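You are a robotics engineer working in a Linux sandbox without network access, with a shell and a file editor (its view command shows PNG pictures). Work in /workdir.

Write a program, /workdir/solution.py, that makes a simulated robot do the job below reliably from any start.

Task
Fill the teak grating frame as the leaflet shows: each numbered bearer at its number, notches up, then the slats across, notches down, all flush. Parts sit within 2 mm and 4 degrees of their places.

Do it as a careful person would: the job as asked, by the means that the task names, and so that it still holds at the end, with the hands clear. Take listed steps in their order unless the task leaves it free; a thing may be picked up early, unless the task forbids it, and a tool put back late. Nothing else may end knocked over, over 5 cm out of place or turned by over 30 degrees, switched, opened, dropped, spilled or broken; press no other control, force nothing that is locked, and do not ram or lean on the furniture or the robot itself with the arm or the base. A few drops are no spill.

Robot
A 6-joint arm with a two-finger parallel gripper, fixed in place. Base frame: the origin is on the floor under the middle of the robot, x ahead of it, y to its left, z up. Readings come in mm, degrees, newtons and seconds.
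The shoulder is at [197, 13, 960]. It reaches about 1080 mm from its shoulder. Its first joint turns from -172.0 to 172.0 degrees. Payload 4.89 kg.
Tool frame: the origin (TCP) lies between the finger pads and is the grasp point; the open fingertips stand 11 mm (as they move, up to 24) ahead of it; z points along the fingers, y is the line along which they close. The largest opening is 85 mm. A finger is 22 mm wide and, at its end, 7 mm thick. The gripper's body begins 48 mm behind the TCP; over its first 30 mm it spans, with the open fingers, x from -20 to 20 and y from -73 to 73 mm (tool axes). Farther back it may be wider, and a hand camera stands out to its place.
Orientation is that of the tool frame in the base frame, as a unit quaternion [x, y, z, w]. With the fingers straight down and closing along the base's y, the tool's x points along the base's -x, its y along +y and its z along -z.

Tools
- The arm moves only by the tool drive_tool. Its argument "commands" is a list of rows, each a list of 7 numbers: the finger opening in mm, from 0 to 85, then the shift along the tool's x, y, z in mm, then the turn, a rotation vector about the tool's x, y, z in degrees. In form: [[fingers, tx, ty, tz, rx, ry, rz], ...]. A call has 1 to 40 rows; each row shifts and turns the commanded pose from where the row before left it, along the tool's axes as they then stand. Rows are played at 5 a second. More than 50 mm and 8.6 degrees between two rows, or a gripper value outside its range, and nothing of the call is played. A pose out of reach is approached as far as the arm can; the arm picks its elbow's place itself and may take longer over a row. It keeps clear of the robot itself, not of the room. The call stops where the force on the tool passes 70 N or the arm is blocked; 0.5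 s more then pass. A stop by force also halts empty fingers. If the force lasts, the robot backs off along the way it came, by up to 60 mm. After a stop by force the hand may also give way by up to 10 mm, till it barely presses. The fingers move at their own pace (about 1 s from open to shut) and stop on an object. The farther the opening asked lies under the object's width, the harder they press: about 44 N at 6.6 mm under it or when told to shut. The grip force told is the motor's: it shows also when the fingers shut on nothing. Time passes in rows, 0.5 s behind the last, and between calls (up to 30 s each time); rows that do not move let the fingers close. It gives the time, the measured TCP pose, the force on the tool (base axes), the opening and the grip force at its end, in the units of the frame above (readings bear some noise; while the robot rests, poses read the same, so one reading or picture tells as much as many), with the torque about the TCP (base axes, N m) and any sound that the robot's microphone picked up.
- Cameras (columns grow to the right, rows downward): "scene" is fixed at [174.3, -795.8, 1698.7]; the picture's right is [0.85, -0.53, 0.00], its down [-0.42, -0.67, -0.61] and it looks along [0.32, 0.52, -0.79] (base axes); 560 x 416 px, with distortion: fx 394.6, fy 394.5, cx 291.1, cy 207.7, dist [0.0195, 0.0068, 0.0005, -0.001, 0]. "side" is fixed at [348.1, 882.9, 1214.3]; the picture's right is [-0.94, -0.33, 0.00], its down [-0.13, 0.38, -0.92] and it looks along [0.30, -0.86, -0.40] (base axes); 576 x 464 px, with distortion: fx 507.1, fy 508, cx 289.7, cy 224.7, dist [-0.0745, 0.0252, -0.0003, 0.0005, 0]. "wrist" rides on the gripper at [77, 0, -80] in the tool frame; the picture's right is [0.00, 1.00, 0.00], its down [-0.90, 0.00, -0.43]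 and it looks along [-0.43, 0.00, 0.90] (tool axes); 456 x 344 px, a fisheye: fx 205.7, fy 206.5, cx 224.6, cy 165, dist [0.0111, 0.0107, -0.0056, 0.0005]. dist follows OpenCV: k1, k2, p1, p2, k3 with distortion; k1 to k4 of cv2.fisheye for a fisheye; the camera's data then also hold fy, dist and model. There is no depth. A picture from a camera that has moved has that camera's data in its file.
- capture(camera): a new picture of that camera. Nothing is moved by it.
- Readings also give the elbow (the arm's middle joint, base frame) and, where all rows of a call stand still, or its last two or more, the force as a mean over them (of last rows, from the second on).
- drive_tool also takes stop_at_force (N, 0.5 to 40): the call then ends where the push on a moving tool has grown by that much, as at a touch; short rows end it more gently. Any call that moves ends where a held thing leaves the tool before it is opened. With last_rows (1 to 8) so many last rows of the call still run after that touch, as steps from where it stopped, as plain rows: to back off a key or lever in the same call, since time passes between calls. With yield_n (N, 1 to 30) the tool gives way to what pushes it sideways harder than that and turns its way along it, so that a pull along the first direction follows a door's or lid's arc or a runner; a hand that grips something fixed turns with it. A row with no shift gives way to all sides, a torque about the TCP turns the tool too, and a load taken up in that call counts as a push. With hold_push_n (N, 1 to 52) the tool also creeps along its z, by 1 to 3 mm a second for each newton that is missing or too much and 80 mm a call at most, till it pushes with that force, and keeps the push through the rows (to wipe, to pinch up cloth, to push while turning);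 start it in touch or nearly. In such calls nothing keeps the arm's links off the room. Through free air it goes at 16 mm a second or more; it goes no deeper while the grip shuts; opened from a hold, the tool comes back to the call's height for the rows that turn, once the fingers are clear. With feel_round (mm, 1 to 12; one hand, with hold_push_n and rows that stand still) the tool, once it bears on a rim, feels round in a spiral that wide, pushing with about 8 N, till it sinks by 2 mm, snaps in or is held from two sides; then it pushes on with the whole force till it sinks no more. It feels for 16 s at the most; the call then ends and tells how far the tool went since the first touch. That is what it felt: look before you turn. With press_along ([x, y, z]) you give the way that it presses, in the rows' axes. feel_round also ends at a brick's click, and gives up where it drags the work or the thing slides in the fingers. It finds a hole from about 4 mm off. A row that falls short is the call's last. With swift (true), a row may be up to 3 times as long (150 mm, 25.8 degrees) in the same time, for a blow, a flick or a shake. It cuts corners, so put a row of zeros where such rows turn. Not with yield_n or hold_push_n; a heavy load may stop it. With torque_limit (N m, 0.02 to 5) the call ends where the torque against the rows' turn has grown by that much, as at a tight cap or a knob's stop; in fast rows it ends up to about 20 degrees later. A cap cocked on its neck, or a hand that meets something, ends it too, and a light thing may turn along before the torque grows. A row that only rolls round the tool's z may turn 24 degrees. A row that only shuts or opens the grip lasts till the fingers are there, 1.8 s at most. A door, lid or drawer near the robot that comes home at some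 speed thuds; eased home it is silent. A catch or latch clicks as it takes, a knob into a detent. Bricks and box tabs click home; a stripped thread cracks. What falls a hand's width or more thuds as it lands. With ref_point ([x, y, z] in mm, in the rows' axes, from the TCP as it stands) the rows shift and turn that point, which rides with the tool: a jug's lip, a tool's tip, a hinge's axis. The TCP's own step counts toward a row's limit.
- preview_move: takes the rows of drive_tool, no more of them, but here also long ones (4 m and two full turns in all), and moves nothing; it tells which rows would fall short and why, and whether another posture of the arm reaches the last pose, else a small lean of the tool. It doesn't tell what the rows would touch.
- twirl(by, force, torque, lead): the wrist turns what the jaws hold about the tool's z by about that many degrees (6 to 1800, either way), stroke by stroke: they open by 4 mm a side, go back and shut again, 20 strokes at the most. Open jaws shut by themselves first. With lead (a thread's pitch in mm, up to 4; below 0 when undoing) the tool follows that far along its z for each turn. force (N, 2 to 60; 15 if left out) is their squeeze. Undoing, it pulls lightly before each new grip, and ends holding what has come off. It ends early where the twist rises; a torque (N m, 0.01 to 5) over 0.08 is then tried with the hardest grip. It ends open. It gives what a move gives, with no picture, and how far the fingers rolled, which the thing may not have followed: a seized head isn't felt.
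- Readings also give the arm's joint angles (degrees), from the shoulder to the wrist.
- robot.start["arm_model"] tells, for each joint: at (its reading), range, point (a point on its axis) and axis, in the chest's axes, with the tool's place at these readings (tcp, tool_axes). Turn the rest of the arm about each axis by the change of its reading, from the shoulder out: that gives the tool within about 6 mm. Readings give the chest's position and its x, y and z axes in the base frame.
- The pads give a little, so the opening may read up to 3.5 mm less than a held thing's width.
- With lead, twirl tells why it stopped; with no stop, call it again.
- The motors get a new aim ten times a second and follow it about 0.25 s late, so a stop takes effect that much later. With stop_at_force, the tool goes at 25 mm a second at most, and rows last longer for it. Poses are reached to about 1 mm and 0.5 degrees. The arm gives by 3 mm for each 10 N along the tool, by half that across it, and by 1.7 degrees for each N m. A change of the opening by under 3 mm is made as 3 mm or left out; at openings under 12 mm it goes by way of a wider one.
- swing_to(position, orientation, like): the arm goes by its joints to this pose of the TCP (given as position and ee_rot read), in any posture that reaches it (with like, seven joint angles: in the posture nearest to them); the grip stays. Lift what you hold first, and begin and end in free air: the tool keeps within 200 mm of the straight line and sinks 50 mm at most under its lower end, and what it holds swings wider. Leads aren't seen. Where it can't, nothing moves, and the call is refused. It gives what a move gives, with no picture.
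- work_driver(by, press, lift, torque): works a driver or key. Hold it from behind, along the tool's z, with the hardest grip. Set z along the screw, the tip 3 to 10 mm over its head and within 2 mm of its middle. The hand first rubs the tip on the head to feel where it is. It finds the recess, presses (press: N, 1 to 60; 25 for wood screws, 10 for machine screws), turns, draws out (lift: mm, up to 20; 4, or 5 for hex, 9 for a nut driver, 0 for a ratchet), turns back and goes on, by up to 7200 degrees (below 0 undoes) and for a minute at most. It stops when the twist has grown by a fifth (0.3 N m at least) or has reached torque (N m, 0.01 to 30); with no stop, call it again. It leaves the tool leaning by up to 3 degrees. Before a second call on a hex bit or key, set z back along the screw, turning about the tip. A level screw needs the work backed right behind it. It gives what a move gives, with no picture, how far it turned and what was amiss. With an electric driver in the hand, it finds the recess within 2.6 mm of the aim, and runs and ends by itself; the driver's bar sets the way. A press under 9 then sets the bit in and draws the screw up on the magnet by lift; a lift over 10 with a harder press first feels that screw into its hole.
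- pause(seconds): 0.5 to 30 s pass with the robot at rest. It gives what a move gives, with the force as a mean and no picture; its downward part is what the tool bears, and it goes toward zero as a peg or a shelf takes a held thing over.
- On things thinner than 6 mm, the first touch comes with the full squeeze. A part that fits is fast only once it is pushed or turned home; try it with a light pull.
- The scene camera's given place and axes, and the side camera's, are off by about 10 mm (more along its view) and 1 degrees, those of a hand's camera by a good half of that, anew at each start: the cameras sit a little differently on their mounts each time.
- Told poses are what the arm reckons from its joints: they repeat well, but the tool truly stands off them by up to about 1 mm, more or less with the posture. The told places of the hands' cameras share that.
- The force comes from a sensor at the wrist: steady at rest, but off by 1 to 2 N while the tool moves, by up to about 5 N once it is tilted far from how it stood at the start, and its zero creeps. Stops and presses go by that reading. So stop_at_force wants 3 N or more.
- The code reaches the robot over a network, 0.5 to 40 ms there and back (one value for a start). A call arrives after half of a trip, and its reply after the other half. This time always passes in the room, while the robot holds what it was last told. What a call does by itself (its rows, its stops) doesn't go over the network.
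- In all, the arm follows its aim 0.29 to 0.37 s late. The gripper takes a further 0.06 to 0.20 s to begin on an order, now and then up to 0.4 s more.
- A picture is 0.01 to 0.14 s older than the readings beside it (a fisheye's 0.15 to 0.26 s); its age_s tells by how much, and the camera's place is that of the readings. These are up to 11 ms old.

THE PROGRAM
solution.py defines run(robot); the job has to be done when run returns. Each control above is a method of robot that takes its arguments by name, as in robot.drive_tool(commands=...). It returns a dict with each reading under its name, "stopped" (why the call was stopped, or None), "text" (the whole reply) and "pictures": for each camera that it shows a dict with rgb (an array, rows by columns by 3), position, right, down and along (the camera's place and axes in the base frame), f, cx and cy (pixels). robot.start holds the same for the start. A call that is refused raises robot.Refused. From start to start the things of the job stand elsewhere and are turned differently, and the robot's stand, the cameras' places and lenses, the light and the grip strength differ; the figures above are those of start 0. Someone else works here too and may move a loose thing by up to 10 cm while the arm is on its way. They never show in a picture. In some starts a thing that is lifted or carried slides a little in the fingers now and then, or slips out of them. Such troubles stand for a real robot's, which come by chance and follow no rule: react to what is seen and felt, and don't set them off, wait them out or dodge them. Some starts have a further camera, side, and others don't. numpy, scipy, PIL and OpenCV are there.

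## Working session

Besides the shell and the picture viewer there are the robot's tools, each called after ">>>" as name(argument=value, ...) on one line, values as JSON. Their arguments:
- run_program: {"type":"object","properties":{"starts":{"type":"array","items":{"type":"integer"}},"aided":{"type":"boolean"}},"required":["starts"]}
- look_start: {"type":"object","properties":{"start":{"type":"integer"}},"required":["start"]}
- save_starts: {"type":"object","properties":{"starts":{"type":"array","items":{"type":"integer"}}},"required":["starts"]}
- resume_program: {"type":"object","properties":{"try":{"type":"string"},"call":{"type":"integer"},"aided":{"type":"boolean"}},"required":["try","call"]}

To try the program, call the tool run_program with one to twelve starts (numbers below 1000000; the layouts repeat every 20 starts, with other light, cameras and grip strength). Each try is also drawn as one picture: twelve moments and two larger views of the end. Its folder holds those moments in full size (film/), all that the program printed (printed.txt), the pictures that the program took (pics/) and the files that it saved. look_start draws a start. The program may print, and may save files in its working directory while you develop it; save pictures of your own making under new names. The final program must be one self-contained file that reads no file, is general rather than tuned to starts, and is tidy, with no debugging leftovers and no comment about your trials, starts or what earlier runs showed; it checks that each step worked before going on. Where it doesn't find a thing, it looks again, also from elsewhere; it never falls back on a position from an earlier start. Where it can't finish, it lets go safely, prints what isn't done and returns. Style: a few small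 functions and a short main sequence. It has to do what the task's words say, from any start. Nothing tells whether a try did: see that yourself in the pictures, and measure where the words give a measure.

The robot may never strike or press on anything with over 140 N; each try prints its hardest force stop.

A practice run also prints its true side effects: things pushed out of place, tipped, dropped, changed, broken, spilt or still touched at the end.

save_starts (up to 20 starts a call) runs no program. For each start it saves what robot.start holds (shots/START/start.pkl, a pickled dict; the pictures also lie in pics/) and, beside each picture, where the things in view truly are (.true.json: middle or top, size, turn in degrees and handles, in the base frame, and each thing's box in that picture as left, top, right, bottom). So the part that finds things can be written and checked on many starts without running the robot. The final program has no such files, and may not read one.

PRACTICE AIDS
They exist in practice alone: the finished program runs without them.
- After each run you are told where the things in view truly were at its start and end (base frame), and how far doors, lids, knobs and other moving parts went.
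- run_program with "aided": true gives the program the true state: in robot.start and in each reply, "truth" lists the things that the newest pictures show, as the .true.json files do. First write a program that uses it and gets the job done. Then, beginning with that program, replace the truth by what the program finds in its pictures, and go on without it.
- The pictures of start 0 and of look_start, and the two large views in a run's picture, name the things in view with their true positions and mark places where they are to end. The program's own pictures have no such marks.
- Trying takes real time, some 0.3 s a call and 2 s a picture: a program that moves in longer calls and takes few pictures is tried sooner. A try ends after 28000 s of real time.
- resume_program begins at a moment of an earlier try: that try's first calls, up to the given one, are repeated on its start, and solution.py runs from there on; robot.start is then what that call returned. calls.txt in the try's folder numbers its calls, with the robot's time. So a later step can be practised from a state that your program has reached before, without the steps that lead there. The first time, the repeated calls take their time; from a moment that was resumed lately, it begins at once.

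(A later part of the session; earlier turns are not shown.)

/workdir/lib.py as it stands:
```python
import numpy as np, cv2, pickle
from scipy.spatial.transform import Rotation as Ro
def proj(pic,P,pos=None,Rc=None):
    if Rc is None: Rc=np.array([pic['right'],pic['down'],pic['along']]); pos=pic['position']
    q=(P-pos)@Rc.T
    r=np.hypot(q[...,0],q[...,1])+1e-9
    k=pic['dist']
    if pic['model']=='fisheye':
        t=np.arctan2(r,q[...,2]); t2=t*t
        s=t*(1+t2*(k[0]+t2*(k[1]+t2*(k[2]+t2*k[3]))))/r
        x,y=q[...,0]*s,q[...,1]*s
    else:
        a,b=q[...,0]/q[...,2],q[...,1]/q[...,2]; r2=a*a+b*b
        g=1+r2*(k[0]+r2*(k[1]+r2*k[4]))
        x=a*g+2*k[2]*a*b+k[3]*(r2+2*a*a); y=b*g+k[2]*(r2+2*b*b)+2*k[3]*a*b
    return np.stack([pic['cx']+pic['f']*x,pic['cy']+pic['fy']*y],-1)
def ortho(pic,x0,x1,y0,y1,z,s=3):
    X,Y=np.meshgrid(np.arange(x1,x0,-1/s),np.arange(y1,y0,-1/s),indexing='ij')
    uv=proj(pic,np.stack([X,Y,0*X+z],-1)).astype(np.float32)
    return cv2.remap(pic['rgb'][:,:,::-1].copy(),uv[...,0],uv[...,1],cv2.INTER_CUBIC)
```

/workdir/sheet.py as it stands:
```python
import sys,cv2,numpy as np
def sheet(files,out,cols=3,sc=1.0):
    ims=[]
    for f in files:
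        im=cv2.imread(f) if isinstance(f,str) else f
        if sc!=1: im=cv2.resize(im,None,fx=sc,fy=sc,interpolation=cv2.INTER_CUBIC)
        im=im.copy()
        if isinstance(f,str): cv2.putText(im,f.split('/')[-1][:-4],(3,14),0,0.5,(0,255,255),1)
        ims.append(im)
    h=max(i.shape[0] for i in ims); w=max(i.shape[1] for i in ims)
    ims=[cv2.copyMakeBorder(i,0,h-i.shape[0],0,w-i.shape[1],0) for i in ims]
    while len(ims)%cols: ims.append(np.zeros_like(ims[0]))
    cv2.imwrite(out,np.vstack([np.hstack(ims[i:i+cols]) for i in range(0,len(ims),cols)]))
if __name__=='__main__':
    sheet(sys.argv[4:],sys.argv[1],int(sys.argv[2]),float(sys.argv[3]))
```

View /workdir/v/a.png

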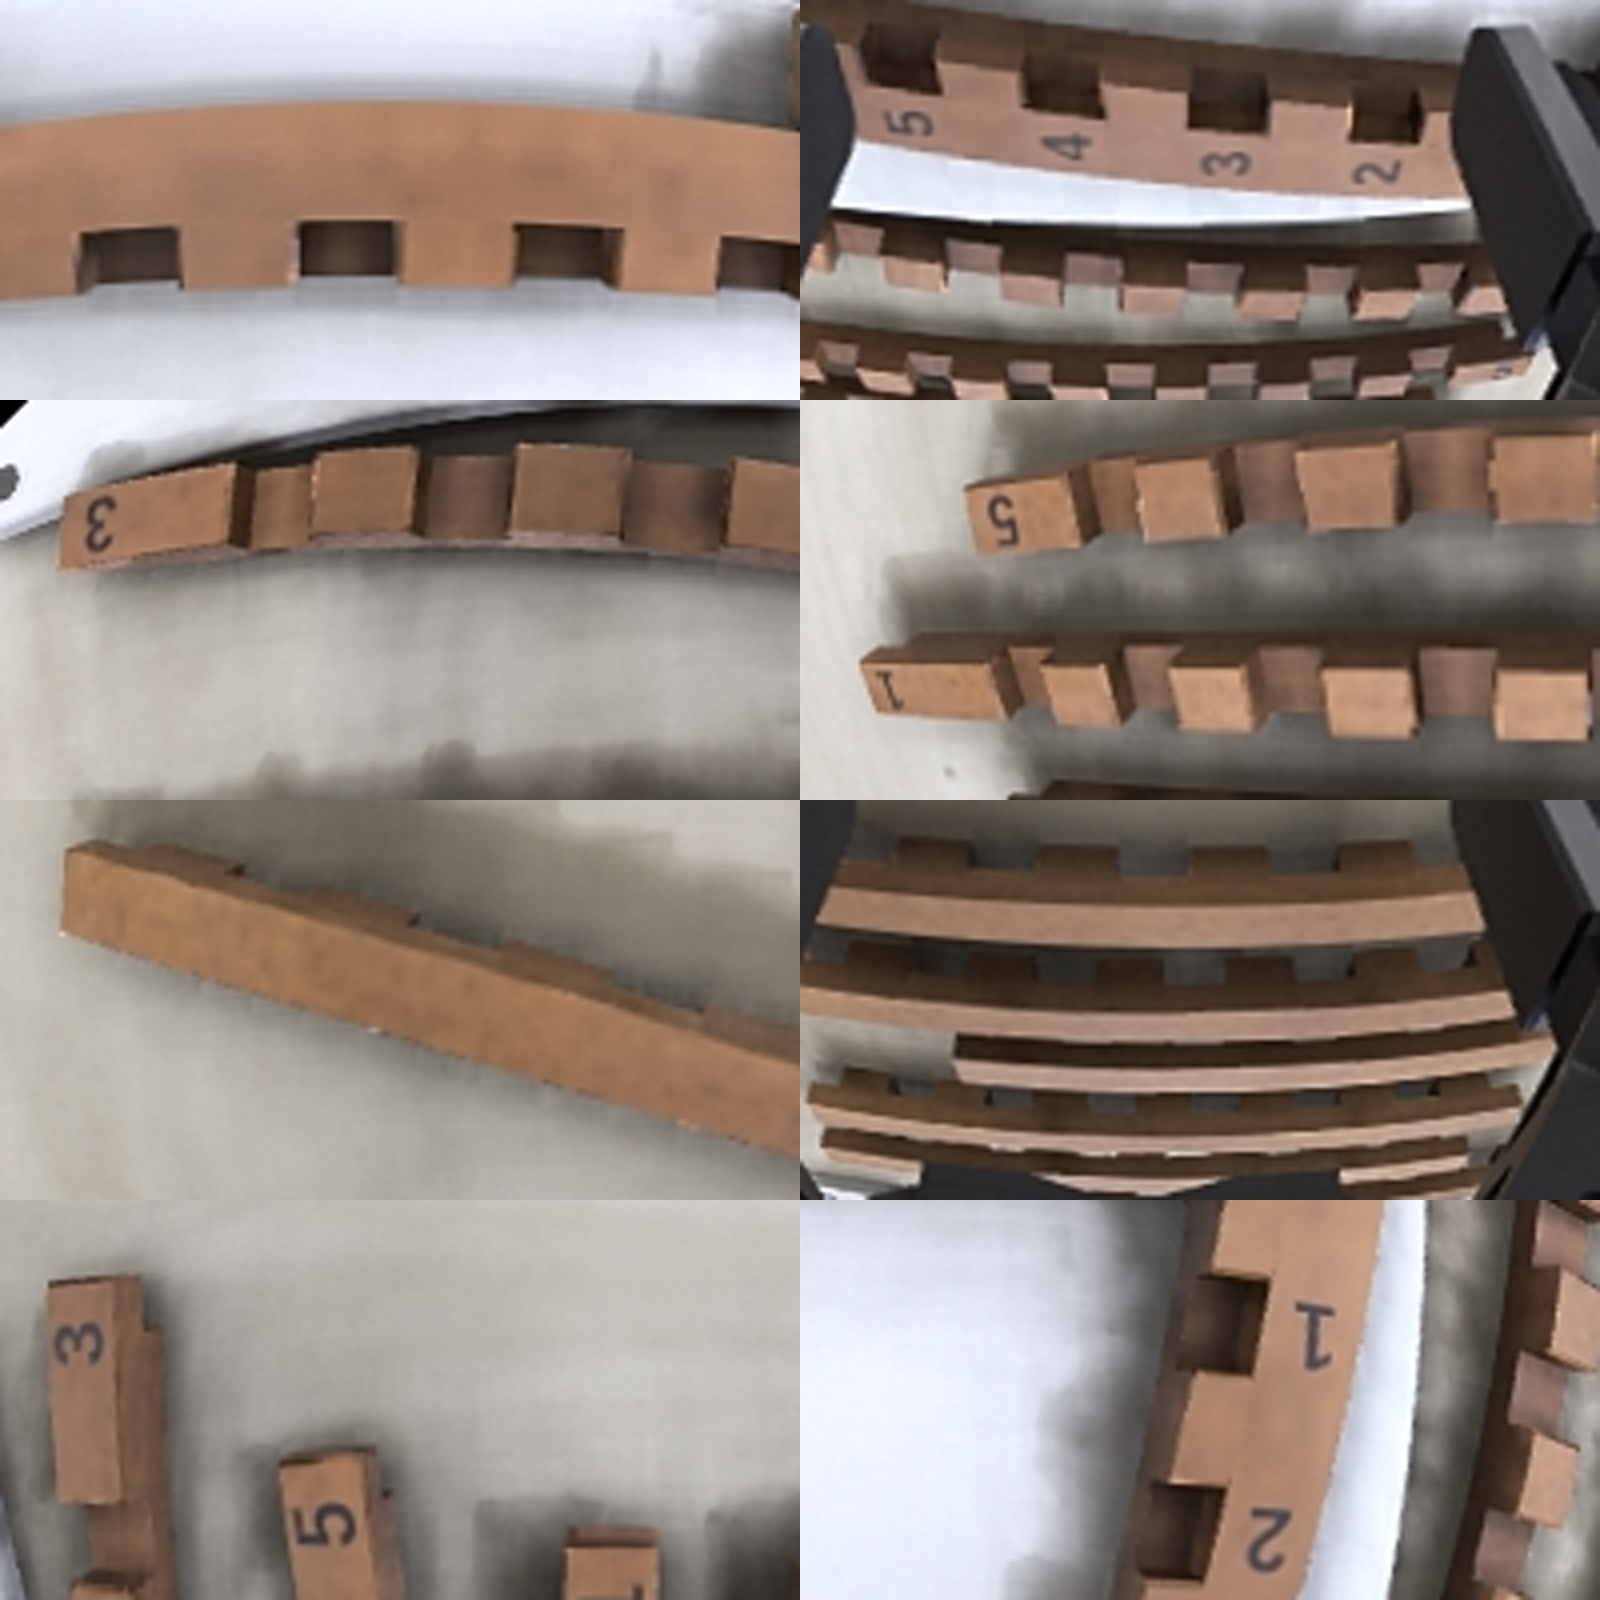

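```bash
cd /workdir; cat > geo.py <<'E'
from lib import *
from sheet import sheet
from scipy.optimize import least_squares
import scipy.ndimage as ni
S=pickle.load(open('runs/003_start0/shots.pkl','rb'))
P=[s[1]['pictures']['wrist'] for s in S]
def cam(pic,c):
    R=np.array([pic['right'],pic['down'],pic['along']]); u,_,vt=np.linalg.svd(R); R=u@vt
    return pic['position']+R.T@c[3:6], Ro.from_rotvec(np.radians(c[:3])).as_matrix().T@R
G=dict(p=34.,w=17.,a=111.5,ap=121.5,ao=141.,b=138.5,k=.1515,bp=148.,bo=169.,w2=17.,p2=34.,kp=.1515)
def model(g):
    segs=[]
    def add(a,b,n,cnt,tag):
        a,b=np.array(a),np.array(b)
        for t in (np.arange(cnt)+1)/(cnt+1):
            for su in ([1,1],[1,-1],[-1,1],[-1,-1])[:4 if tag[0]=='s' else 2]:
                segs.append((*( (a+(b-a)*t)*su),*(np.array(n)/np.hypot(*n)*su),tag))
    p,w=g['p'],g['w']
    for j in range(4):
        v=j*p
        add((g['ap'],v-w/2),(g['ap'],v+w/2),(-1,0),3,'s_end')
        add((g['a'],v+w/2),(g['ap'],v+w/2),(0,-1),2,'s_side')
        if j: add((g['a'],v-w/2),(g['ap'],v-w/2),(0,1),2,'s_side')
        if j<3: add((g['a'],v+w/2),(g['a'],v+p-w/2),(-1,0),3,'s_in')
    add((g['ao'],0),(g['ao'],70),(1,0),8,'s_out')
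    p,w,k=g['p2'],g['w2'],g['k']
    for i in range(6):
        u=(i-2.5)*p; e=g['bp']-g['kp']*u
        add((u-w/2,e),(u+w/2,e),(0,-1),3,'b_end')
        for s in (-1,1): add((u+s*w/2,g['b']-k*(u+s*w/2)),(u+s*w/2,e),(-s,0),2,'b_side')
    for i in range(7):
        u=(i-3)*p; d=(p-w)/2
        add((u-d,g['b']-k*(u-d)),(u+d,g['b']-k*(u+d)),(-k,-1),3,'b_in')
    add((-135,g['bo']+k*135),(135,g['bo']-k*135),(k,1),25,'b_out')
    A=np.array([s[:4] for s in segs],float); z=np.zeros((len(A),1))
    return np.hstack([A[:,:2],z]),np.hstack([A[:,2:],z]),np.array([s[4] for s in segs])
def world(x,g):
    p,n,t=model(g); R=Ro.from_euler('z',x[3],degrees=True).as_matrix()
    return p@R.T+x[:3],n@R.T,t
def handmask(pic):
    h,w=pic['rgb'].shape[:2]; m=np.zeros((h,w),np.uint8)
    cv2.circle(m,(225,165),222,1,-1)
    for poly in ([(118,200),(146,200),(146,290),(146,315),(310,315),(290,240),(290,200),(318,200),(375,250),(456,260),(456,344),(0,344),(0,260),(70,250)],):
        cv2.fillPoly(m,[np.array(poly)],0)
    m[:3]=0
    return m
def find(pic,c,p,n,rng):
    pos,R=cam(pic,c); uv=proj(pic,p,pos,R)
    t=np.cross([0,0,1],n); tu=proj(pic,p+t*.5,pos,R)-uv; tu/=np.linalg.norm(tu,axis=1)[:,None]
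    nu=np.stack([-tu[:,1],tu[:,0]],1); nn=proj(pic,p+n*.5,pos,R)-uv; sc=(nu*nn).sum(1)*2; nu*=np.sign(sc)[:,None]
    s=np.arange(-rng-1,rng+1.01,.25)
    img=cv2.GaussianBlur(pic['rgb'].astype(np.float32),(0,0),.6)
    prof=0
    for d in (-1,0,1):
        q=(uv[:,None]+s[None,:,None]*nu[:,None]+d*tu[:,None]).astype(np.float32)
        prof=prof+cv2.remap(img,q[...,0],q[...,1],cv2.INTER_CUBIC)/3
    gr=np.linalg.norm(prof[:,4:]-prof[:,:-4],axis=2); s=s[2:-2]
    i=np.argmax(gr*np.exp(-.5*(s/rng)**2),1); r=np.arange(len(i))
    for _ in range(4):
        i=np.clip(i,1,len(s)-2); i=i+np.where(gr[r,i+1]>gr[r,i],1,np.where(gr[r,i-1]>gr[r,i],-1,0))
    ok=(i>0)&(i<len(s)-1); i=np.clip(i,1,len(s)-2)
    a,b,cc=gr[r,i-1],gr[r,i],gr[r,i+1]
    off=s[i]+.25*np.clip(.5*(a-cc)/(a-2*b+cc-1e-9),-1,1)
    m=handmask(pic); ok&=cv2.remap(m,uv[:,:1].astype(np.float32),uv[:,1:].astype(np.float32),cv2.INTER_NEAREST)[:,0]>0
    side=((proj(pic,p-[0,0,9],pos,R)-uv)*nu).sum(1)
    ok&=(b>12)&((side<0)|(side>3))&(abs(sc)>.45)
    return uv+off[:,None]*nu,nu,ok,side,abs(sc)
if __name__=='__main__':
    idx=[0,1,2,3,4,5,6,7,8,9,10,11]
    x=np.r_[np.zeros(6),598,-104,774,0]; keys=list(G); g=dict(G)
    for it,rng in enumerate([6,6,5,4,4,3,3,2,2,2,2]):
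        use=idx[:3] if it<2 else idx
        p,n,t=world(x[6:10],g); M={i:find(P[i],x[:6],p,n,rng) for i in use}
        free=it>=5
        def res(y,full=False):
            gg=dict(zip(keys,y[10:22])) if free else g
            p,n,t=world(y[6:10],gg); out=[]
            for k,i in enumerate(use):
                pos,R=cam(P[i],y[:6])
                if it>=8: pos=pos+y[22+3*k:25+3*k]
                out.append(((proj(P[i],p,pos,R)-M[i][0])*M[i][1]).sum(1)[M[i][2]])
            if full: return out
            return np.concatenate(out+[y[:3]/1*.3,y[3:6]/5*.3,y[22:]/.5])
        y=np.r_[x,[g[k] for k in keys],np.zeros(3*len(use) if it>=8 else 0)]
        r=least_squares(res,y,loss='soft_l1',f_scale=.3,x_scale='jac',max_nfev=12); x=r.x[:10]
        if free: g=dict(zip(keys,r.x[10:22]))
        print(it,np.round(x,2),np.median(abs(r.fun)))
    print({k:round(v,3) for k,v in g.items()}); print(np.round(r.x[22:].reshape(-1,3),2))
    out=res(r.x,True); T=np.concatenate([t[M[i][2]] for i in use]); Sd=np.concatenate([M[i][3][M[i][2]] for i in use]); o=np.concatenate(out)
    for tag in sorted(set(T)):
        for nm,mm in (('sil',Sd<0),('crease',Sd>0)):
            e=o[(T==tag)&mm]
            if len(e): print(tag,nm,len(e),np.round(np.median(e),2),np.round(np.median(abs(e-np.median(e))),2))
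    pickle.dump((x,g),open('geo.pkl','wb'))
    ims=[]
    for i in (2,3,5,9):
        im=cv2.resize(P[i]['rgb'][:,:,::-1],None,fx=2,fy=2,interpolation=cv2.INTER_CUBIC); p,n,t=world(x[6:],g)
        for q,o in zip(proj(P[i],p,*cam(P[i],x)),M[i][2]): cv2.circle(im,tuple(np.round((q*2+.5)*16).astype(int)),16,(0,255,0) if o else (0,0,255),-1,cv2.LINE_AA,4)
        ims.append(im)
    sheet(ims,'v/a.png',2)
E
time python3 geo.py
```

```text
0 [-9.0000e-02  3.1000e-01  4.0000e-02  3.3000e-01  1.1500e+00  3.1000e-01
  5.9884e+02 -1.0433e+02  7.7471e+02  6.0000e-02] 0.4982048458942058
1 [-1.3000e-01  4.6000e-01  8.0000e-02  1.2000e-01  5.0000e-02  1.1000e-01
  5.9783e+02 -1.0391e+02  7.7461e+02  6.0000e-02] 0.4622640000921801
2 [ 1.1000e-01  4.8000e-01  1.1000e-01  2.5300e+00  1.2100e+00  7.9200e+00
  6.0082e+02 -1.0130e+02  7.6803e+02  3.0000e-02] 0.5818862728821812
3 [ 2.0000e-02  5.0000e-01  1.4000e-01  3.0400e+00  1.2600e+00  8.6900e+00
  6.0140e+02 -1.0063e+02  7.6752e+02  5.0000e-02] 0.46903377024676257
4 [ 2.0000e-02  5.0000e-01  1.4000e-01  3.0500e+00  1.2700e+00  8.7200e+00
  6.0141e+02 -1.0061e+02  7.6751e+02  5.0000e-02] 0.4786223669054973
5 [ 3.0000e-02  4.9000e-01  1.2000e-01  3.1600e+00  1.0400e+00  9.0500e+00
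  6.0144e+02 -1.0064e+02  7.6687e+02  7.0000e-02] 0.2480183415324424
6 [ 3.0000e-02  4.9000e-01  1.2000e-01  3.1400e+00  1.0500e+00  9.0600e+00
  6.0143e+02 -1.0065e+02  7.6687e+02  7.0000e-02] 0.2435579832766232
7 [ 3.0000e-02  5.0000e-01  1.2000e-01  3.1200e+00  1.0900e+00  9.0300e+00
  6.0143e+02 -1.0064e+02  7.6692e+02  7.0000e-02] 0.24290782551252804
8 [-6.0000e-02  4.6000e-01  1.4000e-01  3.1700e+00  1.1200e+00  8.6600e+00
  6.0155e+02 -1.0066e+02  7.6753e+02  5.0000e-02] 0.16721613890219542
9 [-6.0000e-02  4.7000e-01  1.5000e-01  3.1500e+00  1.0900e+00  8.7000e+00
  6.0154e+02 -1.0065e+02  7.6747e+02  4.0000e-02] 0.16964622350193717
10 [-6.0000e-02  4.7000e-01  1.4000e-01  3.1500e+00  1.1000e+00  8.7000e+00
  6.0155e+02 -1.0065e+02  7.6747e+02  4.0000e-02] 0.16892374334601387
{'p': np.float64(33.99), 'w': np.float64(16.806), 'a': np.float64(111.662), 'ap': np.float64(121.663), 'ao': np.float64(139.78), 'b': np.float64(138.81), 'k': np.float64(0.149), 'bp': np.float64(148.78), 'bo': np.float64(166.977), 'w2': np.float64(16.325), 'p2': np.float64(33.96), 'kp': np.float64(0.15)}
[[-0.05  0.25  0.28]
 [-0.77  0.54  0.12]
 [-0.17  0.16 -0.21]
 [ 0.43 -0.1  -0.09]
 [-0.04 -0.13  0.19]
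 [-0.04 -0.04 -0.55]
 [ 0.35  0.5  -0.01]
 [ 0.19 -0.11  0.08]
 [-0.   -0.25 -0.16]
 [ 0.27 -0.18  0.03]
 [-0.02 -0.12  0.2 ]
 [-0.18  0.23 -0.15]]
b_end crease 154 0.01 0.35
b_in crease 183 0.01 0.12
b_out sil 248 0.01 0.12
b_side sil 141 0.15 0.19
b_side crease 63 -0.56 0.24
s_end sil 48 0.02 0.23
s_end crease 244 -0.0 0.13
s_in sil 36 -0.11 0.1
s_in crease 191 0.07 0.14
s_out sil 205 0.01 0.15
s_side sil 200 0.01 0.24
s_side crease 96 0.03 0.47
real	0m11.583s
user	0m15.476s
sys	0m0.355s
```

View /workdir/v/a.png

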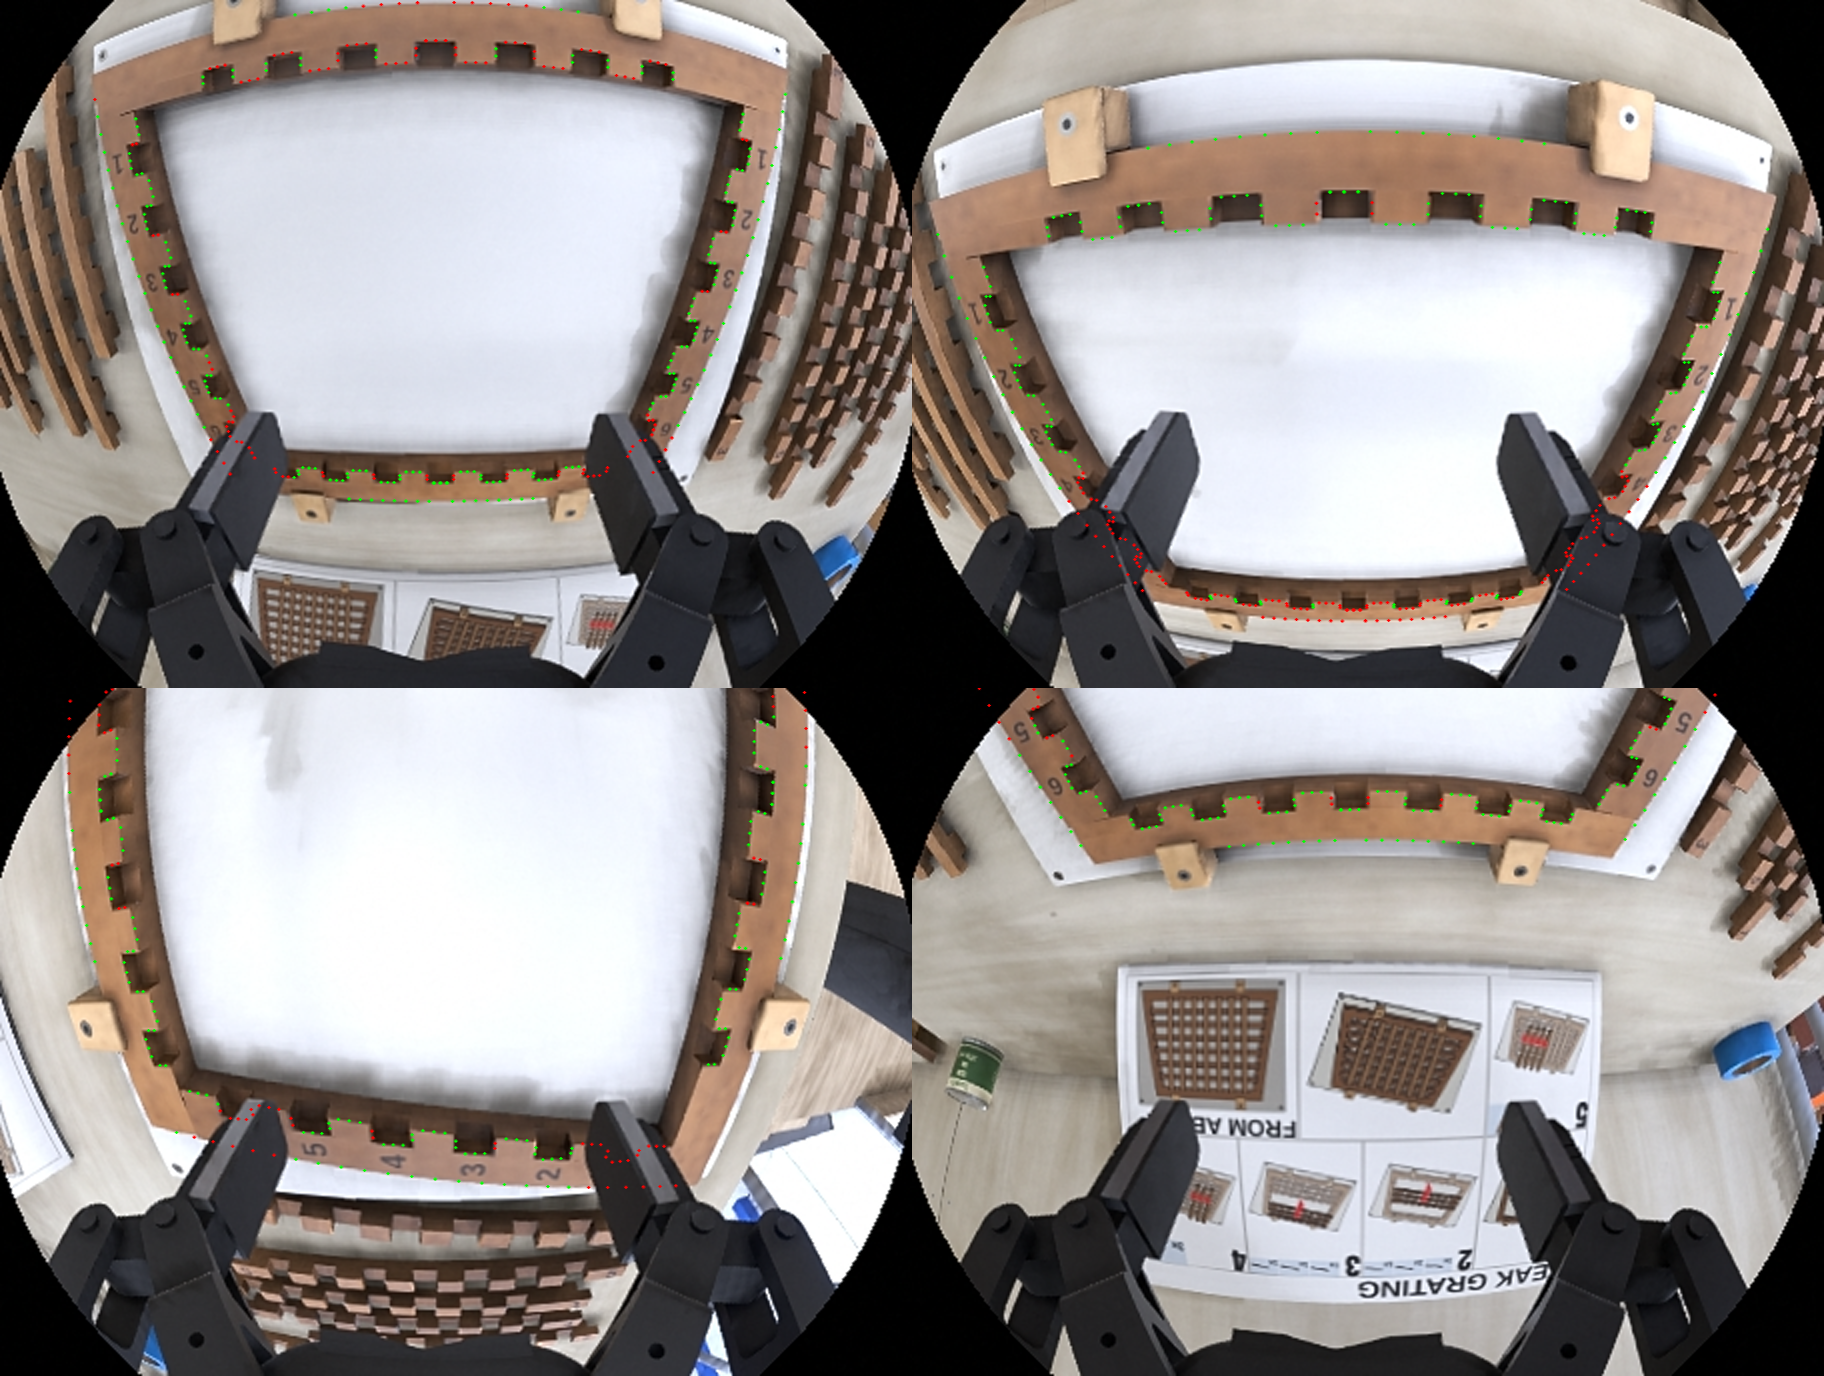

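```bash
cd /workdir; cat > solution.py <<'E'
import numpy as np, pickle
from scipy.spatial.transform import Rotation as Ro

def down(yaw=0, pitch=0):
    return Ro.from_euler('z',yaw,degrees=True)*Ro.from_euler('y',180+pitch,degrees=True)

class Arm:
    def __init__(s,robot):
        s.r=robot; s.last=robot.start; s.p=np.array(robot.start['position']); s.R=Ro.from_quat(robot.start['ee_rot']); s.w=85
    def go(s,p,R=None,w=None,step=45,still=1,**k):
        R=s.R if R is None else R; w=s.w if w is None else w
        p=np.array(p,float)
        rv=(s.R.inv()*R).as_rotvec(degrees=True)
        n=int(max(1,np.ceil(np.linalg.norm(p-s.p)/step),np.ceil(np.linalg.norm(rv)/8)))
        rows=[]; Rc=s.R
        for i in range(n):
            rows.append([w,*Rc.inv().apply((p-s.p)/n),*(rv/n)])
            Rc=Rc*Ro.from_rotvec(rv/n,degrees=True)
        rows+=[[w,0,0,0,0,0,0]]*still
        L=s.last=s.r.drive_tool(commands=[[float(x) for x in r] for r in rows],**k)
        s.p,s.R,s.w=p,R,w
        print(L['time_s'],np.round(p,1),'err',np.round(L['position']-p,1),np.round((Ro.from_quat(L['ee_rot'])*R.inv()).as_rotvec(degrees=True),2),'F',L['force'],L['moment'],L['width'],L['grasp_force'],L['stopped'])
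        if L['stopped']: print(L['text'])
        return s.last

def run(robot):
    a=Arm(robot)
    def shot(): robot.capture(camera='wrist')
    a.go([600,-100,900],down(0),0)
    a.go([600,-100,820]); a.go([600,-100,820],still=3)
    for d in ([.5,0,0],[.5,0,0],[-.5,0,0],[-.5,0,0],[0,.5,0],[0,.5,0],[0,-.5,0],[0,-.5,0],[0,0,-10],[0,0,-10],[0,0,20]):
        a.go(a.p+d)
    for y in (.2,.4,.2,0,-.2): a.go(a.p,down(y))
    shot()
    print('touch rail')
    a.go([470.5,-100,800],down(0))
    a.go([470.5,-100,770],step=2,still=0,stop_at_force=4)
    a.go(a.p,still=3)
    a.go(a.p+[0,0,1],still=3)
    a.go(a.p+[0,0,-2],still=3)
    a.go(a.p+[0,0,-2],still=3)
    a.go(a.p+[0,0,20],still=3)
    a.p=np.array(a.last['position'])
    a.go([647,232,830],down(-1),24); shot()
    a.go([647,232,800]); shot()
    a.go([647,232,767],step=10,stop_at_force=8)
    a.go(a.p,w=0,still=0); a.go(a.p,still=2); shot()
    a.go(a.p+[0,0,60]); shot()
    a.go([516.5,-100.6,830],down(90)); shot()
    a.go([516.5,-100.6,802],still=2); shot()
    a.go(a.p+(np.array([516.5,-100.6,802])-a.last['position']),still=2); shot()
    a.go(a.p+[0,0,-30],step=2,stop_at_force=5); shot()
    a.go(a.p,still=2)
    a.go(a.p,w=24,still=2); shot()
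    a.p=np.array(a.last['position'])
    a.go(a.p+[0,0,60]); shot()
    a.go([587,-380,830],down(0),24); shot()
    a.go([587,-380,800]); shot()
    a.go([587,-380,776],step=10,stop_at_force=8)
    a.go(a.p,w=0,still=0); a.go(a.p,still=2); shot()
    a.go(a.p+[0,0,60]); shot()
    a.go([580.5,-100.6,830],down(0)); shot()
    a.go([580.5,-100.6,810],still=2); shot()
    a.go(a.p+[0,0,-30],step=2,stop_at_force=5); shot()
    a.go(a.p,still=2)
    a.go(a.p,w=24,still=2); shot()
    a.p=np.array(a.last['position'])
    a.go(a.p+[0,0,60]); shot()
E
```

```text
(no output)
```

>>> run_program(starts=[0], aided=true)

```text
start 0: the program ran to its end; ended at 76 s after 71 calls; force stops 0; side effects: none; picture: runs/004_start0/film.png
truly, at the start (base frame, mm): grating bearer middle [647.0, 232.0, 749.0], turned -1.0 degrees; grating bearer middle [704.0, 382.0, 749.0], turned 174.0 degrees; grating bearer middle [585.0, 130.0, 749.0], turned -6.0 degrees; grating bearer middle [629.0, 273.0, 749.0], turned 0.0 degrees; grating bearer middle [611.0, 189.0, 749.0], turned 1.0 degrees; grating bearer middle [591.0, 323.0, 749.0], turned 1.0 degrees; grating slat middle [519.0, -338.0, 749.0], turned 1.0 degrees; grating slat middle [608.0, -380.0, 749.0], turned 0.0 degrees; grating slat middle [600.0, -420.0, 749.0], turned 0.0 degrees; grating slat middle [538.0, -469.0, 749.0], turned 0.0 degrees; grating slat middle [608.0, -500.0, 749.0], turned 0.0 degrees; grating slat middle [584.0, -544.0, 749.0], turned 0.0 degrees; grating slat middle [589.0, -638.0, 749.0], turned 161.0 degrees
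truly, at the end (base frame, mm): grating bearer middle [517.0, -100.0, 758.0], turned 90.0 degrees; grating bearer middle [704.0, 382.0, 749.0], turned 174.0 degrees; grating bearer middle [585.0, 130.0, 749.0], turned -6.0 degrees; grating bearer middle [629.0, 273.0, 749.0], turned 0.0 degrees; grating bearer middle [611.0, 189.0, 749.0], turned 1.0 degrees; grating bearer middle [591.0, 323.0, 749.0], turned 1.0 degrees; grating slat middle [519.0, -338.0, 749.0], turned 1.0 degrees; grating slat middle [602.0, -100.0, 758.0], turned 0.0 degrees; grating slat middle [600.0, -420.0, 749.0], turned 0.0 degrees; grating slat middle [538.0, -469.0, 749.0], turned 0.0 degrees; grating slat middle [608.0, -500.0, 749.0], turned 0.0 degrees; grating slat middle [584.0, -544.0, 749.0], turned 0.0 degrees; grating slat middle [589.0, -638.0, 749.0], turned 161.0 degrees; leaflet middle [970.0, -95.0, 873.0], turned -92.0 degrees
[ 516.9 -100.6  770.2] err [-0.3 -0.5  7. ] [-0.08  0.08 -0.16] F [-0.2, 0.9, 1.6] [-0.33, -0.03, 0.0] 14.8 43.6 None
54.2 [ 516.9 -100.6  770.2] err [-0.3 -0.5  6.1] [-0.08  0.08 -0.16] F [-0.5, 0.2, 0.6] [-0.03, -0.06, 0.01] 23.9 0.1 None
55.4 [ 516.6 -101.1  836.3] err [-0.7  0.3  0.4] [-0.24  0.08 -0.16] F [0.0, -0.1, -0.3] [0.01, 0.0, -0.01] 23.9 0.0 None
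58.7 [ 587. -380.  830.] err [-0.1  0.1  0.7] [-0.11  0.   -0.11] F [0.1, 0.4, -0.3] [-0.05, 0.02, 0.0] 23.9 0.1 None
59.7 [ 587. -380.  800.] err [-0.1  0.4  0.5] [-0.11  0.   -0.11] F [0.1, -0.2, 0.6] [0.04, 0.01, 0.02] 23.9 0.2 None
61.5 [ 587. -380.  776.] err [-0.2  0.2  0.6] [-0.11  0.   -0.11] F [-0.1, -0.1, 0.7] [0.01, -0.01, 0.01] 23.9 0.0 None
62.7 [ 587. -380.  776.] err [-0.2  0.2  0.7] [-0.11  0.   -0.11] F [0.0, 0.0, 0.8] [0.02, 0.0, 0.01] 14.8 44.2 None
63.9 [ 587. -380.  776.] err [-0.2  0.2  0.7] [-0.11  0.   -0.11] F [0.1, -0.2, 1.0] [0.02, -0.03, 0.0] 14.8 43.1 None
65.2 [ 587. -380.  836.] err [-0.4  0.3  0.5] [-0.11  0.   -0.11] F [0.1, 0.0, -0.3] [0.02, 0.03, 0.0] 14.8 44.1 None
67.4 [ 580.5 -100.6  830. ] err [0.5 0.3 0.4] [ 0.   -0.11 -0.11] F [-0.4, -0.6, -0.1] [0.08, -0.06, 0.0] 14.8 43.6 None
68.6 [ 580.5 -100.6  810. ] err [0.6 0.3 0.6] [-0.11 -0.11 -0.11] F [0.0, -0.3, 0.1] [0.05, 0.02, 0.03] 14.8 43.8 None
72.1 [ 580.5 -100.6  780. ] err [0.6 0.1 5.9] [ 0.   -0.11 -0.11] F [0.2, 0.3, 0.6] [-0.06, 0.01, 0.01] 14.8 43.8 stopped in row 15: the force on the tool changed by as much as was asked; the commanded pose now lies on the row's line, as far along as the tool got
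time_s: 72.1
position: [581.1, -100.5, 785.9]
ee_rot: [0.001, 1.0, 0.0, 0.001]
force: [0.2, 0.3, 0.6]
moment: [-0.06, 0.01, 0.01]
width: 14.8
grasp_force: 43.8
joint angles: [-25.5, 25.3, 0.0, 118.5, 144.0, 90.0, -25.5]
elbow: [227.0, -72.1, 1344.1]
joints allow a turn about the tool's z of: [200.0, -150.0]
chest position: [0.0, -0.1, 960.2]
chest axes: [[1.0, 0.0, 0.0], [0.0, 1.0, 0.0], [0.0, 0.0, 1.0]]
stopped in row 15: the force on the tool changed by as much as was asked; the commanded pose now lies on the row's line, as far along as the tool got
73.4 [ 580.5 -100.6  780. ] err [0.6 0.1 5.9] [ 0.   -0.11 -0.11] F [-0.1, 0.1, 0.7] [-0.03, -0.02, 0.02] 14.8 43.7 None
74.8 [ 580.5 -100.6  780. ] err [0.6 0.1 5.9] [ 0.   -0.11 -0.11] F [-0.1, 0.4, 0.6] [-0.04, -0.01, 0.01] 23.6 0.0 None
76.0 [ 581.1 -100.5  845.9] err [ 0.1  0.  -0.4] [-0.11 -0.11 -0.11] F [-0.2, -0.2, 0.0] [0.03, -0.04, -0.01] 23.6 0.0 None
```

```bash
cd /workdir; R=$(ls -d runs/*|tail -1); cat $R/printed.txt | grep -v -E '^(elbow|chest|joint)'; python3 sheet.py v/a.png 4 1 $(ls $R/pics/*wrist.png | sed -n 3,30p)
```

```text
3.2 [ 600. -100.  900.] err [ 0.6  0.  -0.2] [-0.11 -0.11 -0.11] F [-0.6, 0.1, 0.4] [-0.03, -0.1, 0.0] 0.0 33.7 None
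4.4 [ 600. -100.  820.] err [ 0.7  0.1 -0.4] [ 0.11  0.11 -0.11] F [0.0, 0.2, 0.2] [-0.03, 0.01, 0.01] 0.0 33.3 None
5.8 [ 600. -100.  820.] err [ 0.8  0.1 -0.2] [ 0.    0.   -0.11] F [0.1, 0.2, 0.3] [-0.02, 0.02, 0.01] 0.0 33.2 None
6.9 [ 600.5 -100.   820. ] err [ 0.3  0.1 -0.2] [ 0.    0.   -0.11] F [-0.1, 0.2, 0.2] [-0.03, -0.01, 0.01] 0.0 33.8 None
7.9 [ 601. -100.  820.] err [ 0.4 -0.4 -0.3] [ 0.    0.   -0.11] F [-0.3, 0.2, 0.2] [-0.02, -0.03, 0.01] 0.0 33.4 None
8.9 [ 600.5 -100.   820. ] err [-0.1  0.2 -0.2] [ 0.    0.   -0.11] F [0.4, -0.1, 0.2] [0.01, 0.06, 0.0] 0.0 34.0 None
9.9 [ 600. -100.  820.] err [ 0.5  0.2 -0.3] [ 0.    0.   -0.11] F [0.3, -0.1, 0.3] [0.01, 0.05, 0.0] 0.0 32.9 None
11.0 [600.  -99.5 820. ] err [ 0.5 -0.3 -0.3] [ 0.    0.   -0.11] F [0.1, 0.0, 0.2] [0.0, 0.02, 0.0] 0.0 33.4 None
12.0 [600. -99. 820.] err [-0.1 -0.4  0. ] [ 0.    0.   -0.11] F [0.0, 0.0, 0.2] [0.0, 0.0, 0.01] 0.0 33.4 None
13.0 [600.  -99.5 820. ] err [-0.1  0.1 -0.1] [ 0.    0.   -0.11] F [0.3, 0.2, 0.2] [-0.03, 0.04, 0.01] 0.0 34.0 None
14.0 [ 600. -100.  820.] err [ 0.6  0.1 -0.3] [ 0.    0.   -0.11] F [-0.1, 0.0, 0.5] [0.0, -0.01, 0.0] 0.0 32.9 None
15.1 [ 600. -100.  810.] err [ 0.9  0.1 -0.3] [ 0.11  0.11 -0.11] F [0.3, 0.2, 0.8] [-0.02, 0.05, 0.01] 0.0 33.6 None
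16.1 [ 600. -100.  800.] err [ 0.  -0.6 -0.3] [ 0.11  0.   -0.11] F [-0.4, -0.5, 0.5] [0.07, -0.06, 0.0] 0.0 33.2 None
17.1 [ 600. -100.  820.] err [ 0.2 -0.6 -0.7] [ 0.    0.   -0.11] F [-0.2, 0.2, -0.1] [-0.03, -0.02, -0.01] 0.0 33.5 None
18.1 [ 600. -100.  820.] err [ 0.2 -0.6 -0.8] [-0.    0.   -0.31] F [-0.4, 0.0, -0.1] [0.0, -0.06, -0.01] 0.0 34.1 None
19.2 [ 600. -100.  820.] err [ 0.2 -0.6 -0.8] [-0.    0.    0.06] F [-0.1, 0.1, -0.1] [-0.02, -0.02, 0.0] 0.0 33.6 None
20.2 [ 600. -100.  820.] err [ 0.2 -0.6 -0.8] [-0.    0.    0.26] F [-0.3, 0.2, 0.1] [-0.03, -0.05, 0.0] 0.0 33.2 None
21.2 [ 600. -100.  820.] err [ 0.2 -0.6 -0.8] [ 0.    0.   -0.11] F [0.0, 0.0, 0.0] [0.0, -0.01, -0.01] 0.0 33.8 None
22.2 [ 600. -100.  820.] err [ 0.2 -0.6 -0.8] [0.   0.   0.09] F [0.0, -0.2, -0.2] [0.02, 0.0, 0.0] 0.0 33.3 None
touch rail
23.7 [ 470.5 -100.   800. ] err [0.2 0.1 0. ] [ 0.11  0.   -0.11] F [0.8, 0.3, 0.2] [-0.03, 0.12, 0.0] 0.0 33.9 None
25.5 [ 470.5 -100.   770. ] err [ 0.5  0.1 21.2] [ 0.    0.11 -0.11] F [-0.9, 0.0, 1.6] [0.02, -0.1, 0.01] 0.0 33.2 stopped in row 7: the force on the tool changed by as much as was asked; the commanded pose now lies on the row's line, as far along as the tool got
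time_s: 25.5
position: [471.0, -99.9, 791.2]
ee_rot: [0.001, 1.0, 0.0, -0.001]
force: [-0.9, 0.0, 1.6]
moment: [0.02, -0.1, 0.01]
width: 0.0
grasp_force: 33.2
stopped in row 7: the force on the tool changed by as much as was asked; the commanded pose now lies on the row's line, as far along as the tool got
26.9 [ 470.5 -100.   770. ] err [ 0.6  0.1 21.2] [ 0.    0.11 -0.11] F [-0.6, -0.3, 1.1] [0.05, -0.09, 0.01] 0.0 33.2 None
28.3 [ 470.5 -100.   771. ] err [ 0.4  0.  21.2] [ 0.    0.11 -0.11] F [-0.3, -0.2, 0.1] [0.02, -0.05, 0.0] 0.0 33.4 None
29.8 [ 470.5 -100.   769. ] err [ 0.2 -0.1 22.2] [ 0.    0.   -0.11] F [-0.6, 0.3, 3.2] [-0.01, -0.02, 0.0] 0.0 33.8 None
31.2 [ 470.5 -100.   767. ] err [ 0.2 -0.1 24.1] [ 0.    0.   -0.11] F [-1.8, 0.9, 8.7] [0.04, 0.0, 0.01] 0.0 33.4 None
32.6 [ 470.5 -100.   787. ] err [ 0.4  0.1 20.6] [ 0.    0.11 -0.11] F [-0.4, 0.1, 0.0] [0.0, -0.05, -0.02] 0.0 33.6 None
35.2 [647. 232. 830.] err [ 0.  -0.2  0.1] [-0.11  0.12 -0.15] F [-0.7, -0.3, 0.1] [0.05, -0.1, 0.0] 23.9 0.1 None
36.3 [647. 232. 800.] err [-0.1  0.   0.5] [ 0.    0.   -0.15] F [0.1, 0.0, 0.5] [0.0, 0.01, 0.0] 23.9 0.0 None
38.4 [647. 232. 767.] err [ 0.2 -0.1  0.7] [ 0.    0.   -0.15] F [-0.2, -0.3, 0.4] [0.05, -0.03, 0.0] 23.9 0.1 None
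39.8 [647. 232. 767.] err [ 0.2 -0.1  0.8] [ 0.    0.   -0.15] F [-0.3, -0.3, 0.7] [0.06, -0.08, 0.01] 14.8 43.5 None
41.1 [647. 232. 767.] err [ 0.2 -0.1  0.8] [ 0.    0.   -0.15] F [0.1, -0.2, 0.7] [0.03, -0.11, 0.01] 14.8 43.6 None
42.3 [647. 232. 827.] err [-0.7  0.1  0.9] [ 0.    0.   -0.15] F [-0.1, 0.0, -0.7] [0.01, -0.01, -0.01] 14.8 43.8 None
45.5 [ 516.5 -100.6  830. ] err [-0.6  0.   1.4] [-0.16  0.    0.  ] F [0.3, 0.2, -0.5] [-0.04, 0.06, -0.01] 14.8 43.5 None
46.8 [ 516.5 -100.6  802. ] err [-0.4  0.   1.8] [-0.16  0.   -0.16] F [-0.4, 0.0, 0.3] [0.0, -0.06, 0.01] 14.8 43.6 None
48.0 [ 516.9 -100.6  800.2] err [-0.1 -0.6  1.2] [-0.16  0.   -0.16] F [0.0, -0.2, 0.1] [0.02, 0.01, 0.02] 14.8 43.9 None
51.5 [ 516.9 -100.6  770.2] err [-0.3 -0.4  6.5] [-0.4   0.08 -0.08] F [-0.5, 0.5, 0.7] [-0.17, -0.06, 0.0] 14.8 43.5 stopped in row 15: the force on the tool changed by as much as was asked; the commanded pose now lies on the row's line, as far along as the tool got
time_s: 51.5
position: [516.6, -101.0, 776.7]
ee_rot: [-0.707, 0.708, -0.002, -0.003]
force: [-0.5, 0.5, 0.7]
moment: [-0.17, -0.06, 0.0]
width: 14.8
grasp_force: 43.5
stopped in row 15: the force on the tool changed by as much as was asked; the commanded pose now lies on the row's line, as far along as the tool got
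52.8 [ 516.9 -100.6  770.2] err [-0.3 -0.5  7. ] [-0.08  0.08 -0.16] F [-0.2, 0.9, 1.6] [-0.33, -0.03, 0.0] 14.8 43.6 None
54.2 [ 516.9 -100.6  770.2] err [-0.3 -0.5  6.1] [-0.08  0.08 -0.16] F [-0.5, 0.2, 0.6] [-0.03, -0.06, 0.01] 23.9 0.1 None
55.4 [ 516.6 -101.1  836.3] err [-0.7  0.3  0.4] [-0.24  0.08 -0.16] F [0.0, -0.1, -0.3] [0.01, 0.0, -0.01] 23.9 0.0 None
58.7 [ 587. -380.  830.] err [-0.1  0.1  0.7] [-0.11  0.   -0.11] F [0.1, 0.4, -0.3] [-0.05, 0.02, 0.0] 23.9 0.1 None
59.7 [ 587. -380.  800.] err [-0.1  0.4  0.5] [-0.11  0.   -0.11] F [0.1, -0.2, 0.6] [0.04, 0.01, 0.02] 23.9 0.2 None
61.5 [ 587. -380.  776.] err [-0.2  0.2  0.6] [-0.11  0.   -0.11] F [-0.1, -0.1, 0.7] [0.01, -0.01, 0.01] 23.9 0.0 None
62.7 [ 587. -380.  776.] err [-0.2  0.2  0.7] [-0.11  0.   -0.11] F [0.0, 0.0, 0.8] [0.02, 0.0, 0.01] 14.8 44.2 None
63.9 [ 587. -380.  776.] err [-0.2  0.2  0.7] [-0.11  0.   -0.11] F [0.1, -0.2, 1.0] [0.02, -0.03, 0.0] 14.8 43.1 None
65.2 [ 587. -380.  836.] err [-0.4  0.3  0.5] [-0.11  0.   -0.11] F [0.1, 0.0, -0.3] [0.02, 0.03, 0.0] 14.8 44.1 None
67.4 [ 580.5 -100.6  830. ] err [0.5 0.3 0.4] [ 0.   -0.11 -0.11] F [-0.4, -0.6, -0.1] [0.08, -0.06, 0.0] 14.8 43.6 None
68.6 [ 580.5 -100.6  810. ] err [0.6 0.3 0.6] [-0.11 -0.11 -0.11] F [0.0, -0.3, 0.1] [0.05, 0.02, 0.03] 14.8 43.8 None
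72.1 [ 580.5 -100.6  780. ] err [0.6 0.1 5.9] [ 0.   -0.11 -0.11] F [0.2, 0.3, 0.6] [-0.06, 0.01, 0.01] 14.8 43.8 stopped in row 15: the force on the tool changed by as much as was asked; the commanded pose now lies on the row's line, as far along as the tool got
time_s: 72.1
position: [581.1, -100.5, 785.9]
ee_rot: [0.001, 1.0, 0.0, 0.001]
force: [0.2, 0.3, 0.6]
moment: [-0.06, 0.01, 0.01]
width: 14.8
grasp_force: 43.8
stopped in row 15: the force on the tool changed by as much as was asked; the commanded pose now lies on the row's line, as far along as the tool got
73.4 [ 580.5 -100.6  780. ] err [0.6 0.1 5.9] [ 0.   -0.11 -0.11] F [-0.1, 0.1, 0.7] [-0.03, -0.02, 0.02] 14.8 43.7 None
74.8 [ 580.5 -100.6  780. ] err [0.6 0.1 5.9] [ 0.   -0.11 -0.11] F [-0.1, 0.4, 0.6] [-0.04, -0.01, 0.01] 23.6 0.0 None
76.0 [ 581.1 -100.5  845.9] err [ 0.1  0.  -0.4] [-0.11 -0.11 -0.11] F [-0.2, -0.2, 0.0] [0.03, -0.04, -0.01] 23.6 0.0 None
```

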